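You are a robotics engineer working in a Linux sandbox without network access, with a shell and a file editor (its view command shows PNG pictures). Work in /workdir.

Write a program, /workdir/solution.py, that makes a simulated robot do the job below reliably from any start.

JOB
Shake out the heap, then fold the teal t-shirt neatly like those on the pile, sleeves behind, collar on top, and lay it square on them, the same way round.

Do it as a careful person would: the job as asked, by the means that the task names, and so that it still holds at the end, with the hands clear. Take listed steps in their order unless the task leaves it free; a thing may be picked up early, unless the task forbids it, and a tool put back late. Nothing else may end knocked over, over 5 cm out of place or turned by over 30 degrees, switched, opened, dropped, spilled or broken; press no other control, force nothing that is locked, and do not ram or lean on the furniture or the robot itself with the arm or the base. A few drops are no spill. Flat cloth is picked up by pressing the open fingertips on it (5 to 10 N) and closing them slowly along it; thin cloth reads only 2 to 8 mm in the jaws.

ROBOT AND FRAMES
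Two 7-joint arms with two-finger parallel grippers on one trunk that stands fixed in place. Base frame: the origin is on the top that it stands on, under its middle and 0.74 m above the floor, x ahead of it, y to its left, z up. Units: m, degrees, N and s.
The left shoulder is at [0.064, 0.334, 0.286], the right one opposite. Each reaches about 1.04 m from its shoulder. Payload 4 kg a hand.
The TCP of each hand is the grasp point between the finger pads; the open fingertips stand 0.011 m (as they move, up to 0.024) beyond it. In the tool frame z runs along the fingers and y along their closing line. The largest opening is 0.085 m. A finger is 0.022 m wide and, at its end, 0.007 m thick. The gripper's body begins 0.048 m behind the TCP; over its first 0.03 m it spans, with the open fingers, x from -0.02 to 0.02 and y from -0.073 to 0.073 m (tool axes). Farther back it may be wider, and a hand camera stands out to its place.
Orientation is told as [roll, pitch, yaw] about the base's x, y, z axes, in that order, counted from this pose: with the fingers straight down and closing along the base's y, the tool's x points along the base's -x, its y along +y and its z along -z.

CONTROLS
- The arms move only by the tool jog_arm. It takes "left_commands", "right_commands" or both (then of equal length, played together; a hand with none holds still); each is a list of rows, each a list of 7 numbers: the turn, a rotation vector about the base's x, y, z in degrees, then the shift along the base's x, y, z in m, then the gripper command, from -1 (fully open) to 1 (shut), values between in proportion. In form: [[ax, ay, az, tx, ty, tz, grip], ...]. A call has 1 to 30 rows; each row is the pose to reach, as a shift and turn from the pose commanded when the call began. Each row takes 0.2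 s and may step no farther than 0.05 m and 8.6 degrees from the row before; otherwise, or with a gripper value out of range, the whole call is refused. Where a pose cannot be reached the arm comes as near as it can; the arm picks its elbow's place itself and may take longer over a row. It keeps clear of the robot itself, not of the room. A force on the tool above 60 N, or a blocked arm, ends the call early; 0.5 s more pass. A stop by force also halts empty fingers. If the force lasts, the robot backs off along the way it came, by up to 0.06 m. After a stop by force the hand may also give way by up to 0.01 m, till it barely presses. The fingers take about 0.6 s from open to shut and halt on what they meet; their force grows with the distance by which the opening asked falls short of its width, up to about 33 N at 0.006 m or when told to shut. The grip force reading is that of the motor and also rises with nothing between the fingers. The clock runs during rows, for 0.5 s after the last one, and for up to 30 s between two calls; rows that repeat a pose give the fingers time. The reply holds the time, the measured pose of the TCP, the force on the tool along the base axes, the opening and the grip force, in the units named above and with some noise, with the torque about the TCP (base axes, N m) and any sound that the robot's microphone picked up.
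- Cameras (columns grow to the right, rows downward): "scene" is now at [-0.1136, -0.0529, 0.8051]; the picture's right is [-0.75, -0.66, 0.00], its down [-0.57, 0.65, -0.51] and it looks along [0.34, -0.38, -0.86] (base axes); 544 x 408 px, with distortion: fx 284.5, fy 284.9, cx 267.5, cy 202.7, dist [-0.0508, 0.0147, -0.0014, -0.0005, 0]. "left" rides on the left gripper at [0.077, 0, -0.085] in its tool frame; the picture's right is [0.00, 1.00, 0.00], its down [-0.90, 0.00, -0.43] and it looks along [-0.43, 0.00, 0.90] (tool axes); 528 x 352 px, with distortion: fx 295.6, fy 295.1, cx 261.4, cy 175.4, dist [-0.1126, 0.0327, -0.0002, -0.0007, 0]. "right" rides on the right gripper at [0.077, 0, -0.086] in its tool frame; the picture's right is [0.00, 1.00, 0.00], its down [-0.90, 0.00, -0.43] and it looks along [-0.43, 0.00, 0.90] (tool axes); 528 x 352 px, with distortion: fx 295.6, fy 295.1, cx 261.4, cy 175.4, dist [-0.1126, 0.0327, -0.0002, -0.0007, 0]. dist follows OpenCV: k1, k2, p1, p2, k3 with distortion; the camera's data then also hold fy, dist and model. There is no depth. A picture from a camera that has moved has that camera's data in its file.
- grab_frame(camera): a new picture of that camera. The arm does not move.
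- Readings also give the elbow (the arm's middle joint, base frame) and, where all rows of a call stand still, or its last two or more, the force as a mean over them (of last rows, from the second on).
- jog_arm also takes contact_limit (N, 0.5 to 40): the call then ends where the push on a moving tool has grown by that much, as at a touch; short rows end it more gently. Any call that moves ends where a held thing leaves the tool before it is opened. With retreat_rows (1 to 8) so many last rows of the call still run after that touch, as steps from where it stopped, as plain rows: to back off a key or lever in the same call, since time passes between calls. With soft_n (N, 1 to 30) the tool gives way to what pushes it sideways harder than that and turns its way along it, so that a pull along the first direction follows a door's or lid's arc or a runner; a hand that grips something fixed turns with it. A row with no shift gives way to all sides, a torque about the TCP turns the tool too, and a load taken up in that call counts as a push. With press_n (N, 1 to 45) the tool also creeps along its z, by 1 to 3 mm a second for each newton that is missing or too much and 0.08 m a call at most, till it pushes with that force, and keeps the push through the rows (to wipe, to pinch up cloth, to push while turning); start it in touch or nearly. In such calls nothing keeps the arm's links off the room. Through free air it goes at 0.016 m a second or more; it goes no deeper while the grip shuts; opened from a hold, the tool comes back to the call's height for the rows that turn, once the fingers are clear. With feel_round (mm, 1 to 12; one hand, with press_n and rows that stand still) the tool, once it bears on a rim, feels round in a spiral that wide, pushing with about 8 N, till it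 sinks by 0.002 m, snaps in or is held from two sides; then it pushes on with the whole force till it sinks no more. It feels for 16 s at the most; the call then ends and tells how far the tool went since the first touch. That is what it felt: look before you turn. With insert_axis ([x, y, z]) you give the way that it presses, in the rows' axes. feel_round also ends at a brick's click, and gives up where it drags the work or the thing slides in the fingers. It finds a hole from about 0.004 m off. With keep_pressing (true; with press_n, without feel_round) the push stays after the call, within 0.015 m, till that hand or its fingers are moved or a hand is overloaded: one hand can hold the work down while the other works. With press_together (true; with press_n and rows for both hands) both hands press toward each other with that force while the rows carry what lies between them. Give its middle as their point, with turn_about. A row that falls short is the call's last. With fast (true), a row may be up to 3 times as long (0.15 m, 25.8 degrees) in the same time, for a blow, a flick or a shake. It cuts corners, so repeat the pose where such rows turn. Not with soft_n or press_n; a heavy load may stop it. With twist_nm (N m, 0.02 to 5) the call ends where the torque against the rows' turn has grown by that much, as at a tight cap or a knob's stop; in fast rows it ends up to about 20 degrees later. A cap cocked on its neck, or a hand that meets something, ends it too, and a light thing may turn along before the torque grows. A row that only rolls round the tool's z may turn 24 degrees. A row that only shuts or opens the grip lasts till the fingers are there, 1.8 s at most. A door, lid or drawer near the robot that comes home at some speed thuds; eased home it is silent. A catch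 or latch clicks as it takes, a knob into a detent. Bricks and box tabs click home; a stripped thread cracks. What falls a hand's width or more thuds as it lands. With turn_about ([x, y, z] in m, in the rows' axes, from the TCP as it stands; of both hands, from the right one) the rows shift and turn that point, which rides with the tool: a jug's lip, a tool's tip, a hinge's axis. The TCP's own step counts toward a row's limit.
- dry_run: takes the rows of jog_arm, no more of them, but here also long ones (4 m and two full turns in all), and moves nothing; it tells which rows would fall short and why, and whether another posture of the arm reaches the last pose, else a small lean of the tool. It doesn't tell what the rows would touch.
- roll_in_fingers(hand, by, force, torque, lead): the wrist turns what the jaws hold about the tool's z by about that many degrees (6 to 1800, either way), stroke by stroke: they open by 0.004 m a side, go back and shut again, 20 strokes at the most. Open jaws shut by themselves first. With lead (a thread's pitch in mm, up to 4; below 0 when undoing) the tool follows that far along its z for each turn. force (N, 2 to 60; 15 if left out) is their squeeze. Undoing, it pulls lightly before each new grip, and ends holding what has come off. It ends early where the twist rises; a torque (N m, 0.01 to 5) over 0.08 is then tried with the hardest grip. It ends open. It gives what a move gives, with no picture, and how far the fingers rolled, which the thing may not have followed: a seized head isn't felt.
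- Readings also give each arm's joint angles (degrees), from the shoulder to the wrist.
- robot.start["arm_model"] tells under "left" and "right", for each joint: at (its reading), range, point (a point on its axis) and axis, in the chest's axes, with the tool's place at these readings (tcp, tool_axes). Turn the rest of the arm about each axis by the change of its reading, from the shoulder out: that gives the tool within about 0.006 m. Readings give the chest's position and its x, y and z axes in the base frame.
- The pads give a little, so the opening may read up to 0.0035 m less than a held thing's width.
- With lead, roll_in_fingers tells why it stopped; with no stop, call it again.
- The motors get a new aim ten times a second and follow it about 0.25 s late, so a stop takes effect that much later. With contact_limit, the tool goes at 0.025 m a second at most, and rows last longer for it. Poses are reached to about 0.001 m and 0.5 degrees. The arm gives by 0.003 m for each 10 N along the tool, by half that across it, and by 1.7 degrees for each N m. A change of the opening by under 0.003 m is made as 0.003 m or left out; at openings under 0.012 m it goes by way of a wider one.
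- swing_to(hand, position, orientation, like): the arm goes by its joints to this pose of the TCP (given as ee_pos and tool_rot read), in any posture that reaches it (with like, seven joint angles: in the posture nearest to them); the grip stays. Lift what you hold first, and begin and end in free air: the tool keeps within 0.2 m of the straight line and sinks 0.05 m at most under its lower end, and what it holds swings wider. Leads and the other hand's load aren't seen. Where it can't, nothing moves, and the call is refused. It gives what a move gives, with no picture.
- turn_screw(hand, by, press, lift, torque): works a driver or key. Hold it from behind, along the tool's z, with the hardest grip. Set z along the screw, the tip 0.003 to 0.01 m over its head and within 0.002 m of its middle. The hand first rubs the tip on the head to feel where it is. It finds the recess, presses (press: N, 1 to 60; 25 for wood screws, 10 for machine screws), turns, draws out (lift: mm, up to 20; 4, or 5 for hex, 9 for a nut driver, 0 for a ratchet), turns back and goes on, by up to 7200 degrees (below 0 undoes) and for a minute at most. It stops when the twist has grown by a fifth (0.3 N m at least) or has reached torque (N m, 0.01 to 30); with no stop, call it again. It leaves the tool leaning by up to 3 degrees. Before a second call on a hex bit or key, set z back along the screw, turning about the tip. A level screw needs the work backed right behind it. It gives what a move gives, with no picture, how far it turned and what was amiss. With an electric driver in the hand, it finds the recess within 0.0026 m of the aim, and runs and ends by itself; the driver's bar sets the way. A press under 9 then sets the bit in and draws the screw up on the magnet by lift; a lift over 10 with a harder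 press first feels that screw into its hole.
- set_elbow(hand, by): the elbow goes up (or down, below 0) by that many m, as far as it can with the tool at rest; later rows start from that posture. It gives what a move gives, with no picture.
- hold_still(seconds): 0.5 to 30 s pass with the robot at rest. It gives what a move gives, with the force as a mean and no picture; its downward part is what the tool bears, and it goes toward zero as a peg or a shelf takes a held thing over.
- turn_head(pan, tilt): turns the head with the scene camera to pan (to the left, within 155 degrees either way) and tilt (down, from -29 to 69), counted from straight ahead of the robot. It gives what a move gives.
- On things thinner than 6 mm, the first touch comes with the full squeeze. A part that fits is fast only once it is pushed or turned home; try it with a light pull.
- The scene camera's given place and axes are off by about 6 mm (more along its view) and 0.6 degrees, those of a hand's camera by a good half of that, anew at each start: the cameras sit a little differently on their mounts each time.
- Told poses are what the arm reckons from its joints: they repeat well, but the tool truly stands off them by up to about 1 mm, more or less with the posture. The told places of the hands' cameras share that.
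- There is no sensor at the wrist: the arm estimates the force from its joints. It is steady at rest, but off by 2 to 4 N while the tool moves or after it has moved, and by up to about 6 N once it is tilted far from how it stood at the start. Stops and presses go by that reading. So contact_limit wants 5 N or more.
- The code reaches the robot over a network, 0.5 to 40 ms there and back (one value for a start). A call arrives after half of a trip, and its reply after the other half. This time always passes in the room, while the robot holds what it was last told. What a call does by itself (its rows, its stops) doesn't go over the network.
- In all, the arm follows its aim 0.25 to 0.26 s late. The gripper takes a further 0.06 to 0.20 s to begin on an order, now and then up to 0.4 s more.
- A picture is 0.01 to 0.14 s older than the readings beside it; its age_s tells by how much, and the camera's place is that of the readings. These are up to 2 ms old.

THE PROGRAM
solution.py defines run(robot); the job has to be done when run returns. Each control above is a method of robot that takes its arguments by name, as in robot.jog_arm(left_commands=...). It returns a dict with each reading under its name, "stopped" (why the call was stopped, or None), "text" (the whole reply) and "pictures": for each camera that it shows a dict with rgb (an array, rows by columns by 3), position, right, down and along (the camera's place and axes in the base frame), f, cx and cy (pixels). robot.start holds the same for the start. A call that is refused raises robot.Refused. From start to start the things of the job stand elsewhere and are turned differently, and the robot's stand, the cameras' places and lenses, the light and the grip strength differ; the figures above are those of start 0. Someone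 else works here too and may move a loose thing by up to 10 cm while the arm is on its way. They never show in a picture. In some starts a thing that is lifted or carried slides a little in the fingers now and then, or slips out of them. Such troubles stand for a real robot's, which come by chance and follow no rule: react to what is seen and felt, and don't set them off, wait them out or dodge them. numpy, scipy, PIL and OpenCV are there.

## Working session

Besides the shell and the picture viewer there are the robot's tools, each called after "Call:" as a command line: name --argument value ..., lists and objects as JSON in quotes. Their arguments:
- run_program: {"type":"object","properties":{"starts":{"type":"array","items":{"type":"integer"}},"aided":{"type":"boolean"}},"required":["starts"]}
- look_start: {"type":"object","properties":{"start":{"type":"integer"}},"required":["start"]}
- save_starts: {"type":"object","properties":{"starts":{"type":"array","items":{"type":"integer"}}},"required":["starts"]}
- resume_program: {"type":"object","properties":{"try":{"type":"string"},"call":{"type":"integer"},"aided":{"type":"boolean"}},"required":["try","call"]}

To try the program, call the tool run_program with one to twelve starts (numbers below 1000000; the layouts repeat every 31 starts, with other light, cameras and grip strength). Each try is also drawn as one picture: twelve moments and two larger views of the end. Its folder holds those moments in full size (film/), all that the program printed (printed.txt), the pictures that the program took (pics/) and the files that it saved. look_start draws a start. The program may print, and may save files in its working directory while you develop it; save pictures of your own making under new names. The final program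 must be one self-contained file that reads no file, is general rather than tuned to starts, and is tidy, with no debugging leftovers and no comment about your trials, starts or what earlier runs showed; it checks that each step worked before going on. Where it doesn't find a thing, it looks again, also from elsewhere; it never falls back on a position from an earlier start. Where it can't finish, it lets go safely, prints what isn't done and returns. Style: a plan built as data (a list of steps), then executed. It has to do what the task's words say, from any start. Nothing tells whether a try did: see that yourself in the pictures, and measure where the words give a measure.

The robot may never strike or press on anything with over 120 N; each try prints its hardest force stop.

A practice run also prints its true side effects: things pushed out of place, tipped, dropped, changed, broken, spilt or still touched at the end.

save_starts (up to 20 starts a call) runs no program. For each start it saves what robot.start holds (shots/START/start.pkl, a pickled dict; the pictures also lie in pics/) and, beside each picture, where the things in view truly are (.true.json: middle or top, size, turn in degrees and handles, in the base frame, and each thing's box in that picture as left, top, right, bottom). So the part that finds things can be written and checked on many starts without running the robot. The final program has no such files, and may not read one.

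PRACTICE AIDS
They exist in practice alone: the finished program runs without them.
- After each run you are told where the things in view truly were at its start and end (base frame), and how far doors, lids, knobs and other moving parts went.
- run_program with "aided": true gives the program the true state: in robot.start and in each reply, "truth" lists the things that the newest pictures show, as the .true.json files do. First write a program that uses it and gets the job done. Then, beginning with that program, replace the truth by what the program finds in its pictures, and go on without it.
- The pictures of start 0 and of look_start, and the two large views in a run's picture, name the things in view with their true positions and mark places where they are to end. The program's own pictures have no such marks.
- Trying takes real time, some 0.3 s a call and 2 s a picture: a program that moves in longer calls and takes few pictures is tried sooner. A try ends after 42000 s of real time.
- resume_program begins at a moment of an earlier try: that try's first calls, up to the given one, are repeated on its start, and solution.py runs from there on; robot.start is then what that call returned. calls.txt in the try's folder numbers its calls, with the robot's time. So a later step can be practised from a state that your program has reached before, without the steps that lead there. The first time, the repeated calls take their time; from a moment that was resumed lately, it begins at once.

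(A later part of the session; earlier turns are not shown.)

```bash
cd /workdir/src; cat z_dev.py t_mock.py t_plan.py t_lib.py v6.py v7.py build.sh; cat ../dev/sheet.py ../dev/last.py; ls ../runs
```

```text
# ================================================================ DEV
import time, traceback
_LOG=open('log.txt','w',buffering=1); _T0=time.time(); _JOB=[None]; _N=[0]; _STEP=['']; _CALLS=[0]; _RESUME=[None]
def _r(x):
    if isinstance(x,np.ndarray): return np.round(x,3).tolist()
    if isinstance(x,(float,np.floating)): return round(float(x),3)
    return x
def log(*a):
    t=_JOB[0].rig.state['time_s'] if _JOB[0] else 0
    print('%6.1f %5.0f'%(t,time.time()-_T0),*[_r(x) for x in a],file=_LOG)
def _hands(rig):
    return ' '.join('%s w%.4f g%.0f z%.3f F%s'%(h[0],rig.state[h+'_width'],rig.state[h+'_gripper_force'],rig.state[h+'_ee_pos'][2],rig.state[h+'_contact_force']) for h in HANDS)
_call=Rig.call
def _call2(self,name,**a):
    try: out=_call(self,name,**a)
    except Trouble as e: log('   REFUSED',name,a.get('hand'),_r(np.array(a.get('position',0))),str(e)[:260]); raise
    _CALLS[0]+=1
    if out.get('stopped'): log('   STOP',name,out['stopped'][:120])
    for l in out.get('text','').split('\n'):
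        if name!='set_elbow' and 'out of reach' in l or 'sound' in l or 'heard' in l or 'short' in l: log('   NOTE',l[:200])
    if name=='set_elbow' or name=='swing_to' and self.elbow_drift(a['hand'])>0.03: log('  ',name,a['hand'],self.elbow_drift(a['hand']),self.state[a['hand']+'_joint angles'])
    if name=='jog_arm':
        for h in HANDS:
            e=norm(Arm(h,self.pose(h)).elbow-self.state[h+'_elbow'])
            if e>0.13 and h+'_commands' in a: log('   elbow off',h,e,'twist',round(float(Arm(h,self.pose(h)).twist)),self.state[h+'_joint angles'])
    if name=='grab_frame' and self.state.get(a['camera']+'_ee_pos',[0,0,1])[2]>0.22:
        for t in out.get('truth') or []:
            if t['name']=='teal t-shirt': log('   truth own',t['own_corners'],'neck',t['neck'],'top',t['top_z'],'open',t['lies_open'],*(['corners',t['corners']] if _STEP[0] in ('stack','check') else []))
    return out
Rig.call=_call2
def _after(cls,name,f):
    g=getattr(cls,name)
    def w(self,*a,**k):
        out=g(self,*a,**k); f(self,out,*a,**k); return out
    setattr(cls,name,w)
_after(Rig,'work_fingers',lambda s,o,h,g,**k:len(g)>1 and log('   regrip',_hands(s)))
_after(Rig,'pinch',lambda s,o,*a,**k:log('   pinched',_hands(s)))
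_after(Job,'stretch',lambda s,o,*a:log('   taut',o[4],_hands(s.rig)))
_after(Job,'measure_pile',lambda s,o,*a:log('   pile',s.pile.origin,s.pile.angle,s.pile.length,s.pile.width,s.pile.top))
_ct=carry_tracks
def carry_tracks(f,*a):
    if _STEP[0]!='find': log('   folded',f.origin,f.angle,f.length,f.width)
    return _ct(f,*a)
_app=Rig.approach
def _app2(self,route):
    log('   route %.1f'%route.cost,*['%s at %s yaw %.0f lean %.0f/%.0f'%(h[0],_r(p[1,:2]),p[1,3],norm(p[1,4:]),norm(p[:,4:]).max()) for h,p in route.poses.items()])
    if _JOB[0] is not None and getattr(_JOB[0],'_view',None) is not None:
        v,name=_JOB[0]._view; im=cv2.imread(name)
        if im is not None:
            for h,p in route.poses.items():
                def px(xy): return tuple(int(round((v.ticks[-1]-c)/v.cell)) for c in v.frame.of(xy)[::-1])
                d=0.022*heading(p[1,3]+90); cv2.line(im,px(p[1,:2]-d),px(p[1,:2]+d),(0,0,255) if h=='left' else (255,0,255),1)
                cv2.circle(im,px(p[1,:2]),2,(0,0,255),-1)
            cv2.imwrite(name,im)
    return _app(self,route)
Rig.approach=_app2
def _saved(job,out,*a,**k):
    v=out[0]; _N[0]+=1; name='v%02d_%s.png'%(_N[0],_STEP[0].replace(' ',''))
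    im=v.rgb[...,::-1].astype(np.uint8).copy(); im[~v.clear]//=2
    if job.pile is not None: im[(np.abs(job.pile.outside(v.xy))<0.001)&(np.indices(im.shape[:2]).sum(0)%6<2)]=(0,255,255)
    cv2.imwrite(name,im[::-1,::-1]); job._view=(v,name); log('   look',name,out[1],'eye',v.picture.position)
_after(Job,'look',_saved)
def _widths(job,*a,**k):
    s,t=job.flat.of(job.outline)
    log('   outline s',s.min(),s.max(),' '.join('%.2f:%.0f/%.0f'%(st,-1000*job.out(-1,st),1000*job.out(1,st)) for st in (0.03,0.06,0.12,0.18,0.24,0.3,0.36,0.4)))
_after(Job,'fold_side',_widths); _after(Job,'centre',_widths)
_after(Job,'shift_under',lambda s,o,*a:log('   shift',a[0],o))
import pickle,dataclasses
def _pack(x):
    if dataclasses.is_dataclass(x): return ('DC',type(x).__name__,{k:_pack(v) for k,v in vars(x).items()})
    if isinstance(x,TopView): return ('TV',{k:v for k,v in x.picture.data.items()},x.picture.clear>0,_pack(x.frame),x.height,-x.ticks[0],x.cell)
    if isinstance(x,dict): return {k:_pack(v) for k,v in x.items()}
    return x
def _unpack(x):
    if isinstance(x,tuple) and x and isinstance(x[0],str) and x[0]=='DC':
        c=globals()[x[1]]; names={f.name for f in dataclasses.fields(c)}; return c(**{k:_unpack(v) for k,v in x[2].items() if k in names})
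    if isinstance(x,tuple) and x and isinstance(x[0],str) and x[0]=='TV':
        p=Picture(x[1],BODY_BALLS[:1,:3],[0],False); p.clear=x[2].astype(np.float32); return TopView(p,_unpack(x[3]),x[4],x[5],x[6])
    if isinstance(x,dict): return {k:_unpack(v) for k,v in x.items()}
    return x
def _dump(job,name):
    pickle.dump(_pack({k:v for k,v in vars(job).items() if k not in ('rig','_view')}),open(name,'wb'))
def resume(run,call,step,**over):
    def load(job):
        vars(job).update(_unpack(pickle.load(open('/workdir/runs/%s/state_%03d.pkl'%(run,call),'rb')))); vars(job).update(over); job.rig.pile=job.pile; _CALLS[0]=call
    _RESUME[0]=(load,step)
def _trace(rig,tag):
    out=rig.robot.grab_frame(camera='scene'); _CALLS[0]+=1; _N[0]+=1
    cv2.imwrite('s%02d_%s.png'%(_N[0],tag),np.array(out['pictures']['scene']['rgb'])[...,::-1])
    t=[t for t in out.get('truth') or [] if t['name']=='teal t-shirt']
    log('   trace',tag,*[(h[0],_r(rig.pose(h)[:3]),_r(rig.pose(h)[3:].round())) for h in HANDS],*[(k,t[0][k]) for k in ('centre','neck','corners') if t])
for _s in PLAN:
    def _mk(st):
        def act(job,*a):
            _JOB[0]=job
            if _RESUME[0]:
                if _RESUME[0][1]!=st.name: return None
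                _RESUME[0][0](job); _RESUME[0]=None
            _STEP[0]=st.name; log('STEP',st.name,'after call',_CALLS[0]); _dump(job,'state_%03d.pkl'%_CALLS[0])
            try: return getattr(job,name)(*a)
            except Trouble as e: log('TROUBLE',e,'->',e.then,_hands(job.rig)); raise
            except Exception: log(traceback.format_exc()); raise
        name=st.action.__name__; return act
    _s.action=_mk(_s)
_IDS=@IDS@
def which(robot):
    t=[t for t in robot.start.get('truth') or [] if 'folded' in t['name']]
    if not t: return -1
    return min(_IDS,key=lambda s:np.abs(np.array(_IDS[s])-t[0]['centre'][:2]).sum())
_run=run
def run(robot):
    if 'variant' in globals(): variant(which(robot))
    _run(robot); log('END')
def _aim(job,*a,**k):
    log('   lays',{k:(_r(v.frame.origin),_r(v.frame.angle),v.forward,_r(v.cost)) for k,v in dict(job.flat_lays,shaken=job.shaken_lay).items() if v})
_after(Job,'find',_aim)
"""python3 t_mock.py starts... : runs ../solution.py (dev build) on a kinematic mock"""
import sys,os,time,pickle,glob,json; sys.path.insert(0,'/workdir/dev')
from common import truth,load,loadpic
import numpy as np, cv2
SRC=open('/workdir/solution.py').read()
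TAB=pickle.load(open('/workdir/dev/tables.pkl','rb'))
HEAP=np.array([(0.13,0),(0.11,0.05),(0.085,0.055),(0.06,0.08),(0.02,0.065),(-0.04,0.06),(-0.08,0.045),(-0.07,0.015),(-0.12,0.005),(-0.095,-0.075),(-0.075,-0.07),(-0.05,-0.087),(0.03,-0.095),(0.08,-0.075)])
def half(p): return np.array(list(p)+[(s,-t) for s,t in p[::-1]])
FLAT=half([(0.008,0),(0,0.055),(0.02,0.095),(0.06,0.16),(0.11,0.22),(0.18,0.2),(0.19,0.16),(0.415,0.16)])
SHAKEN=half([(0.03,0),(0.03,0.16),(0.22,0.165),(0.27,0.21),(0.33,0.21),(0.28,0.08),(0.24,0)])
DOTS=[((0.0,0),(230,225,50)),((0.02,-0.034),(40,170,90)),((0.06,-0.034),(45,125,220)),((0.08,0),(140,80,200)),((0.06,0.034),(200,60,65)),((0.02,0.034),(240,130,70))]
def terms(G,a,pile):
    g=type('g',(),G)
    body=g.gap_between(a.balls[...,:-1,:],g.ARM_RADII[:-1],g.BODY_BALLS[:,:3],g.BODY_BALLS[:,3])
    own=(g.norm(a.balls[...,:7,:]-a.shoulder)-g.ARM_RADII[:7]-0.07).min(-1)
    low=(a.balls[...,2:6,2]-g.ARM_RADII[2:6]).min(-1)
    return 'span %.2f bend %.0f twist %.0f rad %.2f body %.3f own %.3f low %.3f'%(a.span,a.bend,a.twist,a.radius,body,own,low)
def mock(s):
    os.makedirs(f'/tmp/mock/{s}',exist_ok=True); os.chdir(f'/tmp/mock/{s}')
    for f in glob.glob('*.png'): os.remove(f)
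    G={}; exec(SRC,G); g=type('g',(),G); Frame,R=G['Frame'],G['Rotation']
    tr=truth(s); p=[t for t in tr if 'folded' in t['name'] and t['centre'][2]>0.02][0]
    pile=G['Box'](np.array(p['centre'][:2]),p['yaw']+90,0.222,0.184,0.04)
    oc=np.array([t for t in tr if t['name']=='teal t-shirt'][0]['own_corners'])[:,:2]
    W=dict(frame=Frame(oc[2:].mean(0),G['bearing'](oc[3]-oc[2])),poly=HEAP,dots=None,taut=0.41)
    class Refused(Exception): pass
    class Rob:
        def __init__(self):
            self.start=dict(load(s),truth=tr); self.st={k:v for k,v in self.start.items() if k not in ('pictures','truth')}; self.t=0; self.cpu=time.process_time()
        def axes(self,h): return R.from_euler('xyz',self.st[h+'_tool_rot'],degrees=True).as_matrix()*[-1,1,-1]
        def put(self,h,pos,ax):
            st=self.st; st[h+'_ee_pos']=list(map(float,pos)); st[h+'_tool_rot']=R.from_matrix(ax*[-1,1,-1]).as_euler('xyz',degrees=True).tolist()
            lean=np.degrees(np.arccos(np.clip(-ax[2,2],-1,1)))*G['unit'](-ax[:2,2]); pose=np.r_[pos,0,lean]
            x,y,_=ax[:,0]@G['tool_axes'](pose); pose[3]=-np.degrees(np.arctan2(y,x)); a=G['Arm'](h,pose)
            st[h+'_elbow']=a.elbow.tolist(); st[h+'_joint angles']=[0,10,0,90,0,80,float(a.twist)*(-1 if h=='left' else 1)]
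            return a
        def out(self,dt,stopped=None,**k):
            self.t+=dt+time.process_time()-self.cpu; self.st['time_s']=self.t; o=dict(self.st,stopped=stopped,text='',**k); self.cpu=time.process_time(); return o
        def swing_to(self,hand,position,orientation,like):
            a=self.put(hand,position,R.from_euler('xyz',orientation,degrees=True).as_matrix()*[-1,1,-1]); return self.out(5)
        def set_elbow(self,**k): return self.out(2)
        def turn_head(self,**k): return self.out(1)
        def hold_still(self,seconds): return self.out(seconds)
        def jog_arm(self,fast=False,press_n=None,contact_limit=None,**k):
            c={h[:-9]:np.array(v) for h,v in k.items() if h.endswith('_commands')}; n=len(next(iter(c.values()))); m=3 if fast else 1; stopped=None
            base={h:(np.array(self.st[h+'_ee_pos']),self.axes(h)) for h in c}
            for h,rows in c.items():
                if len(rows)!=n or n>30: raise Refused('count')
                r=np.vstack([np.zeros(7),rows]); q=R.from_rotvec(r[:,:3],degrees=True)
                if np.linalg.norm(np.diff(r[:,3:6],axis=0),axis=1).max()>0.05*m or np.degrees((q[1:]*q[:-1].inv()).magnitude()).max()>8.6*m: raise Refused('step too far')
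            worst=0
            for i in range(n):
                A={h:self.put(h,base[h][0]+c[h][i,3:6],R.from_rotvec(c[h][i,:3],degrees=True).as_matrix()@base[h][1]) if h in c else self.put(h,np.array(self.st[h+'_ee_pos']),self.axes(h)) for h in ('left','right')}
                v=[float(A[h].strain(pile)) for h in A]+[float(A['left'].crowding(A['right'].balls))]
                if max(v)>worst: worst=max(v); why=np.round(v,1).tolist(),i,n,G['_STEP'][0],terms(G,A['left' if v[0]>v[1] else 'right'],pile)
                if contact_limit and len(c)==2 and np.linalg.norm(np.subtract(self.st['left_ee_pos'],self.st['right_ee_pos']))>W['taut']-0.035: stopped='force'; break
            if worst>4: G['log']('   MOCK strain l,r,crowd',why)
            for h in c:
                gap=(1-c[h][-1,6])*0.0425; self.st[h+'_width']=max(gap,0.004); self.st[h+'_gripper_force']=30 if gap<1e-4 else 0
            return self.out(0.2*n+0.5+(2 if press_n or contact_limit else 0),stopped)
        def grab_frame(self,camera):
            if camera=='scene': return self.out(0,pictures=self.start['pictures'])
            t=time.process_time()
            d=dict(self.start['pictures'][camera]); ax=self.axes(camera); ca=ax@G['HAND_CAMERA_AXES']; ca/=np.linalg.norm(ca,axis=0)
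            d.update(position=np.array(self.st[camera+'_ee_pos'])+ax@G['HAND_CAMERA'],right=ca[:,0],down=ca[:,1],along=ca[:,2])
            im=np.zeros_like(d['rgb']); im[:]=(190,155,105); d['rgb']=im; P=G['Picture'](d,np.zeros((0,3)),[],False)
            def poly(xy,z,col):
                xy=np.vstack([np.linspace(a,b,12) for a,b in zip(xy,np.roll(xy,-1,0))]); px=P.pixels(G['lifted'](xy,z)); px=px[px[:,0]>-9000]
                if len(px)>2: cv2.fillPoly(im,[np.round(px*16).astype(np.int32)],col,cv2.LINE_AA,4)
            def dots(f,z):
                for (a,b),col in DOTS: poly(G['ring'](f.at(a,b),0.018),z,col)
            poly(pile.at(*(np.array([(1,1),(1,-1),(-1,-1),(-1,1)])*[0.111,0.092]).T),0.03,(65,170,170)); dots(Frame(pile.at(-0.015),pile.angle+180),0.04)
            xy=W['frame'].at(*W['poly'].T); z=W.get('z',0.008)
            poly(xy,z,(65,170,170))
            if W['dots']: dots(W['dots'],z)
            self.cpu+=time.process_time()-t
            return self.out(0,pictures={camera:d})
    Rob.Refused=Refused
    J=G['Job']; sal=J.shake_and_lay
    def sal2(self,lay,*a,**k):
        W['taut']=lay.width+0.01; o=sal(self,lay,*a,**k); W.update(frame=lay.frame if lay.run<0.35 else Frame(lay.frame.at(0.035),lay.frame.angle),poly=SHAKEN if lay.run<0.35 else FLAT,dots=None)
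        if lay.run<0.35 and ((self.rig_first_left_is_3)!=lay.forward): W['dots']=Frame(lay.frame.at(0.2),lay.frame.angle+180)
        return o
    J.shake_and_lay=sal2
    pin=G['Rig'].pinch
    def pin2(self,route,*a,**k):
        job=G['_JOB'][0]; step=G['_STEP'][0]
        if os.environ.get('KEYS')==step:
            for h,ps in route.poses.items():
                for q in ps: a_=G['Arm'](h,q); G['log']('   MOCK key',h[0],np.round(q[:3],2).tolist(),np.round(q[3:]).tolist(),round(float(a_.strain(pile)),1),terms(G,a_,pile))
        if step=='shake': job.rig_first_left_is_3=bool(np.linalg.norm(route.poses['left'][1,:2]-oc[3])<0.06)
        if 'side' in step:
            k_=1 if 'left' in step else -1; q=W['poly'].copy(); q[:,1]=k_*np.minimum(k_*q[:,1],0.092); W['poly']=q
        if step=='half':
            f=Frame(pile.at(-0.34),pile.angle) if job.on_pile else W['frame']; W.update(frame=Frame(f.at(0.34),f.angle),poly=np.array([(1,1),(1,-1),(-1,-1),(-1,1)])*[0.118,0.092],dots=Frame(f.at(0.325),f.angle+180),z=0.06 if job.on_pile else 0.02)
        if step=='stack': W.update(frame=pile,dots=Frame(pile.at(-0.015),pile.angle+180),z=0.06)
        return pin(self,route,*a,**k)
    G['Rig'].pinch=pin2
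    ron=J.route_on
    def ron2(self,keys):
        r=ron(self,keys)
        if os.environ.get('KEYS')=='on':
            for h,ps in r.poses.items():
                for q in ps: a_=G['Arm'](h,q); G['log']('   MOCK key',h[0],np.round(q[:3],2).tolist(),np.round(q[3:]).tolist(),round(float(a_.strain(pile)),1),terms(G,a_,pile))
        return r
    J.route_on=ron2
    try: G['run'](Rob())
    except Exception as e:
        import traceback; G['log']('CRASH',traceback.format_exc())
    return s
if __name__=='__main__':
    from multiprocessing import Pool
    cv2.setNumThreads(1)
    L=[int(a) for a in sys.argv[1:]] or list(range(31))
    for s in Pool(2).imap(mock,L):
        lines=open(f'/tmp/mock/{s}/log.txt').read().split('\n')
        print(s,'t',lines[-2].split()[0] if lines[-2].split() else '','routes',' '.join(l.split()[3] for l in lines if ' route ' in l),*['\n     '+l[15:190] for l in lines if 'TROUBLE' in l or 'MOCK' in l or 'Error' in l])
from t_lib import *
T=pickle.load(open('/workdir/dev/tables.pkl','rb'))
def world(s):
    th,lo,hi=T[s]; f=Frame(np.zeros(2),np.degrees(th))
    return Box(f.at(*((lo+hi)/2)),f.angle,*(hi-lo)),replace(true_pile(s),length=0.222,width=0.186)
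def show(l): return '-' if not l else '%s %4.0f %s%s %5.1f'%(l.frame.origin.round(2),wrap(l.frame.angle),'F' if l.forward else 'B','p' if l.on_pile else ' ',l.cost)
def one(s):
    t=time.process_time(); table,pile=world(s); place=plan_pile_place(pile)
    land=lambda p:solve_either([k[-8:] for k in carry_tracks(p,p)],p).cost
    fl={f:plan_flat_lay(table,pile,place,f) for f in (True,False)}; sh=plan_shaken_lay(table,pile,fl)
    push=[] if place is pile else [solve_either([push_track(a,b)]) for a,b in ((pile,place),(place,pile))]
    return '%2d d %.2f land %3.0f>%3.0f %s | %s | %s | sh %s | %.0fs'%(s,norm(place.origin-pile.origin),land(pile),land(place),[(list(r.keys)[0][0],round(r.cost)) for r in push],show(fl[True]),show(fl[False]),show(sh),time.process_time()-t)
if __name__=='__main__':
    from multiprocessing import Pool
    for l in Pool(2).imap(one,[int(a) for a in sys.argv[1:]] or (5,7,8,9,10,12,13,17,20,22,23,24,25,27,1,2,3,4,6,11,16,18,21,26,0,15,19,28,29,30,14)): print(l,flush=True)
import sys,time,pickle,glob,json; sys.path.insert(0,'/workdir/dev')
from common import truth,loadpic,load
exec(''.join(open('/workdir/src/'+f).read() for f in ('a_head.py','b_arm.py','c_robot.py','d_vision.py','e_routes.py','f_steps.py','g_plan.py')))
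def pic(path):
    return Picture(loadpic(path),BODY_BALLS[:,:3],BODY_BALLS[:,3],'scene' not in path)
def true_pile(s):
    p=[t for t in truth(s%31) if 'folded' in t['name'] and t['centre'][2]>0.02][0]
    return Box(np.array(p['centre'][:2]),p['yaw']+90,0.229,0.189,0.042)
def draw(v,*masks):
    im=v.rgb[...,::-1].astype(np.uint8).copy()
    for m,c in zip(masks,[(0,0,255),(255,0,0),(0,255,255),(255,0,255),(255,255,255)]):
        im[m&~v.morph(m,cv2.MORPH_ERODE,0.001)]=c
    return np.ascontiguousarray(im[::-1,::-1])
from mont import mont
_A=dict(tuck_turn=0,tuck_to=0.032)
_V={1:dict(side_slide=1.0),
    2:dict(tuck_slide=0.0,tuck_inset=0.012,side_slide=1.0,tuck_to=0.015),
    4:dict(tuck_lean=15,tuck_to=0.012,tuck_back=0.02,side_pull=0.02),
    6:dict(tuck_lean=45,tuck_back=0.0,side_slide=1.0,sleeve_crease=-0.02),
    16:dict(tuck_to=0.03,side_slide=1.0,side_pull=0.02),
    18:dict(tuck_gap=0.034,tuck_to=0.02,side_slide=1.0,side_rise=0.07),
    21:dict(_A,tuck_back=0.025,sleeve_crease=-0.02),
    26:dict(side_slide=1.0,tuck_to=0.018),
    5:dict(carry_inset=0.03,carry_gap=0.06),
    13:dict(carry_inset=0.025,carry_gap=0.08,half_at=0.235,side_slide=1.0),
    20:dict(carry_sides=True,carry_gap=0.045,carry_inset=0.01,side_slide=1.0),
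    17:dict(carry_sides=True,carry_gap=0.05,carry_inset=0.016,carry_back=0.07)}
def variant(s):
    d=_V.get(s,{})
    for k,x in d.items(): setattr(Tune,k,x)
    log('variant',s,d)
def _load(job):
    job.pile=job.rig.pile=Box(np.array([0.575,-0.23]),-89.017,0.222,0.186,0.041); job.flat=Frame(np.array([0.168,-0.092]),36.0)
_RESUME[0]=(_load,'stack')
Tune.carry_inset,Tune.carry_gap=0.025,0.08
def _stack(self):
    route=solve_either(carry_tracks(Box(np.array([0.44,0.105]),43.476,0.211,0.194),self.pile),self.pile)
    self.rig.approach(route); self.rig.pinch(route)
    for i in range(2,len(route.poses['left'])):
        self.rig.follow(route,i,i+1); _trace(self.rig,'k%d'%i)
Job.lay_on_pile=_stack
#!/bin/bash
# build.sh            -> clean solution.py ; build.sh dev [variant.py] -> with logging
cd /workdir/src
cat a_head.py b_arm.py c_robot.py d_vision.py e_routes.py f_steps.py g_plan.py > /tmp/sol.py
if [ "$1" = dev ]; then
python3 - "$2" <<'P'
import sys
ids=open('/workdir/dev/piles.py').read().split('\n')[0][4:]
open('/tmp/sol.py','a').write(open('z_dev.py').read().replace('@IDS@',ids)+(open(sys.argv[1]).read() if sys.argv[1] else ''))
P
fi
cp /tmp/sol.py ../solution.py; python3 -m py_compile ../solution.py && wc -l ../solution.py; rm -rf ../__pycache__
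"""sheet.py RUN start... : one row per start with its top views (cropped)"""
import sys,glob,cv2,numpy as np
run=sys.argv[1]; opts=dict(a.split('=') for a in sys.argv[2:] if '=' in a); starts=[a for a in sys.argv[2:] if '=' not in a]
skip=int(opts.get('skip',3)); n=int(opts.get('n',7)); size=int(opts.get('size',230)); crop=int(opts.get('crop',65))
rows=[]
for s in starts:
    fs=sorted(glob.glob(f'/workdir/runs/{run}_start{s}/v*.png'))[skip:]
    if 'only' in opts: fs=[f for f in fs if any(k in f.split('/')[-1] for k in opts['only'].split(','))]
    ims=[]
    for f in fs[:n]:
        im=cv2.imread(f); im=cv2.resize(im[crop:-crop,crop:-crop],(size,size),interpolation=cv2.INTER_AREA if size<im.shape[0]-2*crop else cv2.INTER_CUBIC)
        cv2.putText(im,s+':'+f.split('/')[-1][1:-4],(2,12),0,0.42,(0,0,255),1); ims.append(im)
    rows.append(np.hstack(ims+[np.zeros((size,size,3),np.uint8)]*(n-len(ims))))
cv2.imwrite('/workdir/pics/v.png',np.vstack(rows))
"""last.py RUN starts... n=2 : the last n top views of each start, in a grid"""
import sys,glob,cv2,numpy as np
opts=dict(a.split('=') for a in sys.argv[1:] if '=' in a); args=[a for a in sys.argv[1:] if '=' not in a]
n=int(opts.get('n',2)); size=int(opts.get('size',200)); crop=int(opts.get('crop',100)); cols=int(opts.get('cols',8))
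ims=[]
for a in args:
  for d in sorted(glob.glob(f'/workdir/runs/{a}*')):
    fs=sorted(glob.glob(d+'/v*.png'))
    if 'only' in opts: fs=[f for f in fs if any(k in f.split('/')[-1] for k in opts['only'].split(','))]
    fs=fs[-n:]
    for f in fs:
        im=cv2.imread(f); im=cv2.resize(im[crop:-crop,crop:-crop],(size,size),interpolation=cv2.INTER_AREA if size<im.shape[0]-2*crop else cv2.INTER_CUBIC)
        cv2.putText(im,d.split('/')[-1].replace('start','')+':'+f.split('/')[-1][1:-4],(2,12),0,0.42,(0,0,255),1); ims.append(im)
    ims+=[np.zeros((size,size,3),np.uint8)]*(n-len(fs))
ims+=[np.zeros((size,size,3),np.uint8)]*(-len(ims)%cols)
cv2.imwrite('/workdir/pics/v.png',np.vstack([np.hstack(ims[i:i+cols]) for i in range(0,len(ims),cols)]))
004_start8
005_start12
005_start22
005_start27
005_start5
006_start8
007_start10
007_start12
007_start13
007_start17
007_start20
007_start22
007_start24
007_start27
007_start5
007_start7
007_start8
007_start9
008_start10
008_start12
008_start13
008_start17
008_start20
008_start22
008_start24
008_start27
008_start5
008_start7
008_start8
008_start9
009_start12
009_start17
009_start22
009_start24
009_start27
009_start5
010_start24
011_start0
011_start1
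011_start11
011_start14
011_start15
011_start2
011_start22
011_start24
011_start3
011_start5
011_start7
011_start9
012_start0
012_start1
012_start11
012_start2
012_start21
012_start3
012_start5
012_start7
013_start0
013_start1
013_start14
013_start15
013_start2
013_start21
013_start22
013_start24
013_start3
013_start5
013_start7
013_start9
014_start1
014_start12
014_start13
014_start17
014_start19
014_start24
014_start25
014_start27
014_start29
014_start4
014_start5
014_start7
015_start31
015_start32
015_start34
015_start35
015_start36
015_start39
015_start42
015_start45
015_start47
015_start49
015_start58
015_start60
016_start31
016_start32
016_start34
016_start36
016_start39
016_start42
016_start44
016_start45
016_start47
016_start48
016_start58
016_start60
017_start62
017_start63
017_start67
017_start70
017_start75
017_start76
017_start78
017_start79
017_start82
017_start83
017_start88
017_start89
018_start106
018_start109
018_start110
018_start111
018_start113
018_start114
018_start119
018_start94
018_start95
018_start97
018_start98
018_start99
019_start106
```

```bash
cd /workdir/src; sed -n 72,135p e_routes.py; cat ../runs/018_start106/log.txt | cut -c1-260
```

```text
    change[3] = wrap(change[3])
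    count = int(max(norm(change[:3]) / 0.16, abs(change[3]) / 40)) + 1
    return [start + change * (i + 1) / count for i in range(count)]


def joined(*parts):
    return {hand: [key for part in parts for key in part[hand]] for hand in parts[0]}


def arch_keys(pile, first, goal, thickness, rise, lean, sweep):
    """Carry an edge over in an arch from a key, and let it go with the wrist leaning ahead."""
    start, keys = first.point[:2], []
    ahead, last = unit(goal - start), ground(pile, goal, 0.025) + thickness + TIP_HEIGHT
    for share, up in ((0.08, 0.45), (0.3, 0.88), (0.55, 1.0), (0.82, 0.62), (1, 0)):
        z = first.point[2] + np.sqrt(share) * (last - first.point[2]) + up * rise
        keys.append(Key(lifted(start + share * (goal - start), z), first.yaw,
                        lean=share * lean * ahead, step=0.03))
    return keys + release_keys(keys[-1], Tune.side_open, sweep * ahead)


@dataclass
class Lay:
    """Laying a hanging shirt down along a frame, from where its low end first touches."""
    frame: Frame
    forward: bool       # whether the hands move the way that they face
    drop: float         # how far the shirt hangs down
    run: float          # how far the hands travel
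    width: float        # between the hands
    narrowed: float     # the most of that at the end
    on_pile: bool = False   # then the hands fold their corners in before they let go
    cost: float = 0.0

    def facing(self):
        return self.frame.angle + (0 if self.forward else 180)

    def turn(self):
        """Corners that are to be folded in are pinched along the hem, not across it."""
        return 90 * self.on_pile

    def lift_keys(self, grips, pile, slack):
        """Pinch two points (the left hand's first) and raise the shirt by them till it hangs."""
        line = grips[0] - grips[1]
        slide = unit(line) * PINCH_GAP / 2 * self.on_pile
        apart = norm(line) - PINCH_GAP * self.on_pile
        raised = np.array([*np.mean(grips, 0), 0.15, bearing(line) - 90, apart])
        hang = [*self.frame.at(0.13), self.drop + 0.045, self.facing(), apart]
        pinches = {hand: pinch_keys(pile, xy, bearing(line) + self.turn(), slack=slack, slide=side * slide)
                   for hand, xy, side in zip(HANDS, grips, (-1, 1))}
        rising = {hand: [replace(track[0], slack=0.7 * slack)]
                  for hand, track in hold_keys([raised], turn=self.turn()).items()}
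        return joined(pinches, rising, hold_keys(blend(raised, hang), turn=self.turn()))

    def lay_keys(self, pile, near=0.0):
        facing = near + wrap(self.facing() - near)
        last = 0.06 if self.narrowed < self.width else 0.037 + self.on_pile * (pile.top + 0.005)
        holds = [[*self.frame.at(0.0), self.drop + 0.04, facing, self.width]]
        for share in (0, 0.25, 0.5, 0.77, 1):
            height = (self.drop + 0.01) * (1 - share) + last * share ** 3
            width = self.width - max(self.width - self.narrowed, 0) * share ** 3
            holds.append([*self.frame.at(share * self.run), height, facing, width])
        keys = hold_keys(holds, 0.04, self.turn())
        ahead = heading(self.frame.angle)
        for track in keys.values():
            for key in track:
   0.0     0 variant 13 {'carry_inset': 0.025, 'carry_gap': 0.08, 'half_at': 0.235, 'side_slide': 1.0}
   0.0     0 STEP ready
  15.9    12 STEP find
  15.9    13    truth own [[0.5, 0.151, 0.001], [0.511, 0.079, 0.002], [0.409, 0.02, 0.001], [0.583, 0.13, 0.001]] neck [0.488, -0.012, 0.005] top 0.109 open 0.2
  22.0    21    truth own [[0.5, 0.151, 0.001], [0.511, 0.079, 0.002], [0.409, 0.02, 0.001], [0.583, 0.13, 0.001]] neck [0.488, -0.012, 0.005] top 0.109 open 0.2
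  22.0    21    look v01_find.png right eye [0.53, -0.08, 0.501]
  24.7    24    truth own [[0.5, 0.151, 0.001], [0.511, 0.079, 0.002], [0.409, 0.02, 0.001], [0.583, 0.13, 0.001]] neck [0.488, -0.012, 0.005] top 0.109 open 0.2
  24.7    24    look v02_find.png right eye [0.575, -0.227, 0.501]
  27.0    27    truth own [[0.5, 0.151, 0.001], [0.511, 0.079, 0.002], [0.409, 0.02, 0.001], [0.583, 0.13, 0.001]] neck [0.488, -0.012, 0.005] top 0.109 open 0.2
  27.0    27    pile [0.575, -0.23] -89.017 0.222 0.186 0.041
  27.0    28    folded [0.479, 0.094] 10.983 0.222 0.186
  27.0    30    folded [0.482, 0.097] 20.983 0.222 0.186
  27.0    33    folded [0.454, 0.116] 30.983 0.222 0.186
  27.0    35    folded [0.519, 0.095] 10.983 0.222 0.186
  27.0    37    folded [0.499, 0.104] -9.017 0.222 0.186
  27.0    37    folded [0.485, 0.089] 0.983 0.222 0.186
  27.0    37    folded [0.525, 0.09] 0.983 0.222 0.186
  27.0    40    folded [0.436, 0.129] 40.983 0.222 0.186
  27.0    44    folded [0.258, 0.057] -159.017 0.222 0.186
  27.0    47    folded [0.298, 0.057] -159.017 0.222 0.186
  27.0    49    folded [0.286, 0.038] -149.017 0.222 0.186
  27.0    51    folded [0.32, 0.101] -169.017 0.222 0.186
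  27.0    53    folded [0.261, 0.08] -169.017 0.222 0.186
  27.0    56    folded [0.265, 0.078] -149.017 0.222 0.186
  27.0    58    folded [0.297, 0.097] -159.017 0.222 0.186
  27.0    60    folded [0.246, 0.037] -149.017 0.222 0.186
  27.0   215    lays {True: ([0.133, -0.077], 30.983, True, 21.445), False: ([0.648, 0.192], -159.017, False, 19.886), 'shaken': ([0.232, -0.055], 0.983, True, 8.499)}
  27.0   215 STEP shake
  63.1   240    truth own [[0.5, 0.151, 0.001], [0.511, 0.079, 0.002], [0.409, 0.02, 0.001], [0.583, 0.13, 0.001]] neck [0.488, -0.012, 0.005] top 0.109 open 0.2
  63.1   240    look v03_shake.png left eye [0.496, 0.075, 0.382]
  63.1   241    route 1.6 l at [0.577, 0.133] yaw 35 lean 6/30 r at [0.411, 0.018] yaw 35 lean 0/30
  71.4   248    shift left 0.011
  72.2   249    shift right 0.006
  85.9   767    regrip l w0.0065 g18 z0.030 F[0.8, 0.6, 1.7] r w0.0036 g33 z0.026 F[2.7, 0.0, 6.6]
  85.9   767    pinched l w0.0065 g18 z0.030 F[0.8, 0.6, 1.7] r w0.0036 g33 z0.026 F[2.7, 0.0, 6.6]
  94.8  1034    STOP jog_arm stopped in row 4 (left hand): the force on the tool changed by as much as was asked; the commanded pose now lies on the 
  94.8  1034    taut 0.428 l w0.0061 g17 z0.353 F[1.3, -2.1, 0.3] r w0.0036 g34 z0.351 F[0.1, 2.0, -0.9]
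 103.0  1192 STEP spread
 107.0  1196    truth own [[0.244, 0.146, 0.002], [0.226, -0.176, 0.009], [0.509, -0.229, 0.05], [0.516, 0.137, 0.014]] neck [0.4, -0.037, 0.002] top 0.073 open 0.64
 107.0  1196    look v04_spread.png left eye [0.4, -0.054, 0.562]
 107.0  1197    route 4.8 l at [0.246, 0.111] yaw 257 lean 0/30 r at [0.231, -0.159] yaw 67 lean 6/8
 118.7  1205    shift left 0.004
 120.1  1207    shift right 0.008
 123.4  1244    pinched l w0.0025 g34 z0.026 F[1.1, -1.2, 7.9] r w0.0029 g34 z0.027 F[3.4, -0.5, 8.3]
 128.5  1330    STOP jog_arm stopped in row 2 (right hand): the force on the tool changed by as much as was asked; the commanded pose now lies on the
 128.5  1330    taut 0.308 l w0.0022 g34 z0.472 F[1.2, -1.2, 1.6] r w0.0025 g34 z0.472 F[1.0, 2.2, -0.4]
 137.8  1464 STEP measure
 146.2  1471    truth own [[0.421, 0.281, 0.007], [0.595, 0.033, 0.01], [0.319, -0.187, 0.011], [0.104, 0.151, 0.001]] neck [0.164, -0.092, 0.002] top 0.03 open 0.93
 146.2  1471    look v05_measure.png right eye [0.367, 0.054, 0.561]
 146.2  1471    outline s -0.002 0.448 0.03:-111/100 0.06:-146/165 0.12:-188/236 0.18:-151/205 0.24:-154/158 0.30:-157/157 0.36:-159/157 0.40:-159/157
 146.2  1471 STEP left side
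 146.2  1472    route 0.0 r at [0.111, 0.135] yaw 36 lean 0/35 l at [0.412, 0.26] yaw 36 lean 0/35
 155.3  1479    shift right 0.009
 156.7  1481    shift left 0.009
 160.3  1522    pinched l w0.0025 g34 z0.026 F[-2.1, 0.8, 10.4] r w0.0022 g33 z0.026 F[0.4, 0.9, 8.6]
 165.4  1604    elbow off right 0.154 twist 26 [-26.0, 31.8, -56.5, 121.9, -11.7, 45.7, 18.1]
 177.4  1614    truth own [[0.482, 0.205, 0.004], [0.595, 0.032, 0.01], [0.319, -0.187, 0.011], [0.265, -0.068, 0.014]] neck [0.164, -0.087, 0.003] top 0.03 open 0.72
 177.4  1614    look v06_leftside.png right eye [0.298, -0.014, 0.561]
 177.4  1614    outline s 0.012 0.467 0.03:-82/62 0.06:-134/102 0.12:-186/98 0.18:-178/96 0.24:-152/94 0.30:-156/92 0.36:-158/96 0.40:-160/96
 177.4  1614 STEP right side
 177.4  1614    route 0.0 r at [0.33, -0.162] yaw 36 lean 0/35 l at [0.563, 0.045] yaw 36 lean 0/35
 188.7  1624    shift right 0.012
 189.9  1626    shift left 0.009
 193.5  1685    pinched l w0.0036 g34 z0.027 F[0.9, -1.9, 8.1] r w0.0047 g6 z0.029 F[2.0, -2.1, 8.7]
 198.2  1785    elbow off left 0.135 twist 46 [-34.1, 29.4, -51.7, 122.4, -9.3, 13.8, -36.6]
 210.7  1797    truth own [[0.483, 0.205, 0.004], [0.513, 0.143, 0.016], [0.215, -0.021, 0.016], [0.247, -0.063, 0.013]] neck [0.164, -0.086, 0.004] top 0.039 open 0.53
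 210.7  1797    look v07_rightside.png right eye [0.316, -0.026, 0.56]
 210.7  1797    outline s 0.003 0.455 0.03:-82/79 0.06:-99/103 0.12:-89/99 0.18:-89/94 0.24:-89/93 0.30:-87/89 0.36:-87/91 0.40:-87/91
 210.7  1797 STEP half
 210.7  1797    outline s 0.0 0.451 0.03:-87/85 0.06:-102/98 0.12:-92/96 0.18:-91/91 0.24:-91/91 0.30:-88/87 0.36:-88/90 0.40:-88/90
 210.7  1798    route 11.8 l at [0.139, -0.017] yaw 321 lean 6/12 r at [0.208, -0.132] yaw 321 lean 24/24
 224.9  1811    shift left 0.004
 225.7  1812    shift right 0.017
 230.0  1883    pinched l w0.0022 g34 z0.028 F[1.3, -0.6, 7.3] r w0.0025 g33 z0.028 F[1.2, 0.7, 6.9]
 236.3  2001 STEP stack
 243.4  2007    truth own [[0.487, 0.21, 0.004], [0.523, 0.155, 0.007], [0.422, 0.09, 0.011], [0.468, 0.094, 0.019]] neck [0.517, 0.173, 0.019] top 0.044 open 0.28 corners [[0.437, -0.031, 0.024], [0.578, 0.12, 0.013], [0.458, 0.249, 0.011], [0.311, 0.111, 0.0
 243.4  2007    look v08_stack.png left eye [0.421, 0.105, 0.442]
 243.4  2008    folded [0.44, 0.105] 43.476 0.211 0.194
 243.4  2008    route 27.6 l at [0.444, 0.2] yaw 133 lean 12/37 r at [0.535, 0.104] yaw 133 lean 18/48
 260.6  2023    shift left 0.011
 262.0  2024    shift right 0.009
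 275.4  2430    regrip l w0.0043 g34 z0.032 F[0.7, 0.6, 8.1] r w0.0076 g13 z0.035 F[-0.4, 1.2, 3.5]
 275.4  2430    pinched l w0.0043 g34 z0.032 F[0.7, 0.6, 8.1] r w0.0076 g13 z0.035 F[-0.4, 1.2, 3.5]
 285.5  2654    elbow off left 0.132 twist 48 [9.2, 47.5, -48.9, 68.5, 32.7, 48.1, -67.5]
 290.8  2763    elbow off right 0.178 twist 21 [-69.2, 35.3, -61.8, 120.2, -33.3, 25.9, 47.3]
 290.8  2763 STEP check
 300.5  2775    truth own [[0.639, -0.29, 0.045], [0.561, -0.277, 0.055], [0.584, -0.173, 0.051], [0.608, -0.192, 0.046]] neck [0.575, -0.312, 0.046] top 0.085 open 0.28 corners [[0.675, -0.334, 0.051], [0.715, -0.151, 0.041], [0.522, -0.107, 0.066], [0.492, -
 300.5  2775    look v09_check.png right eye [0.575, -0.229, 0.44]
 300.5  2775 END
```

```bash
cd /workdir; python3 dev/sheet.py 018 94 95 97 99 109 111 skip=3 n=7 size=230; cp pics/v.png pics/v_a.png;  python3 dev/sheet.py 018 98 106 110 113 114 119 skip=3 n=7 size=230; cp pics/v.png pics/v_b.png
```

```text
(no output)
```

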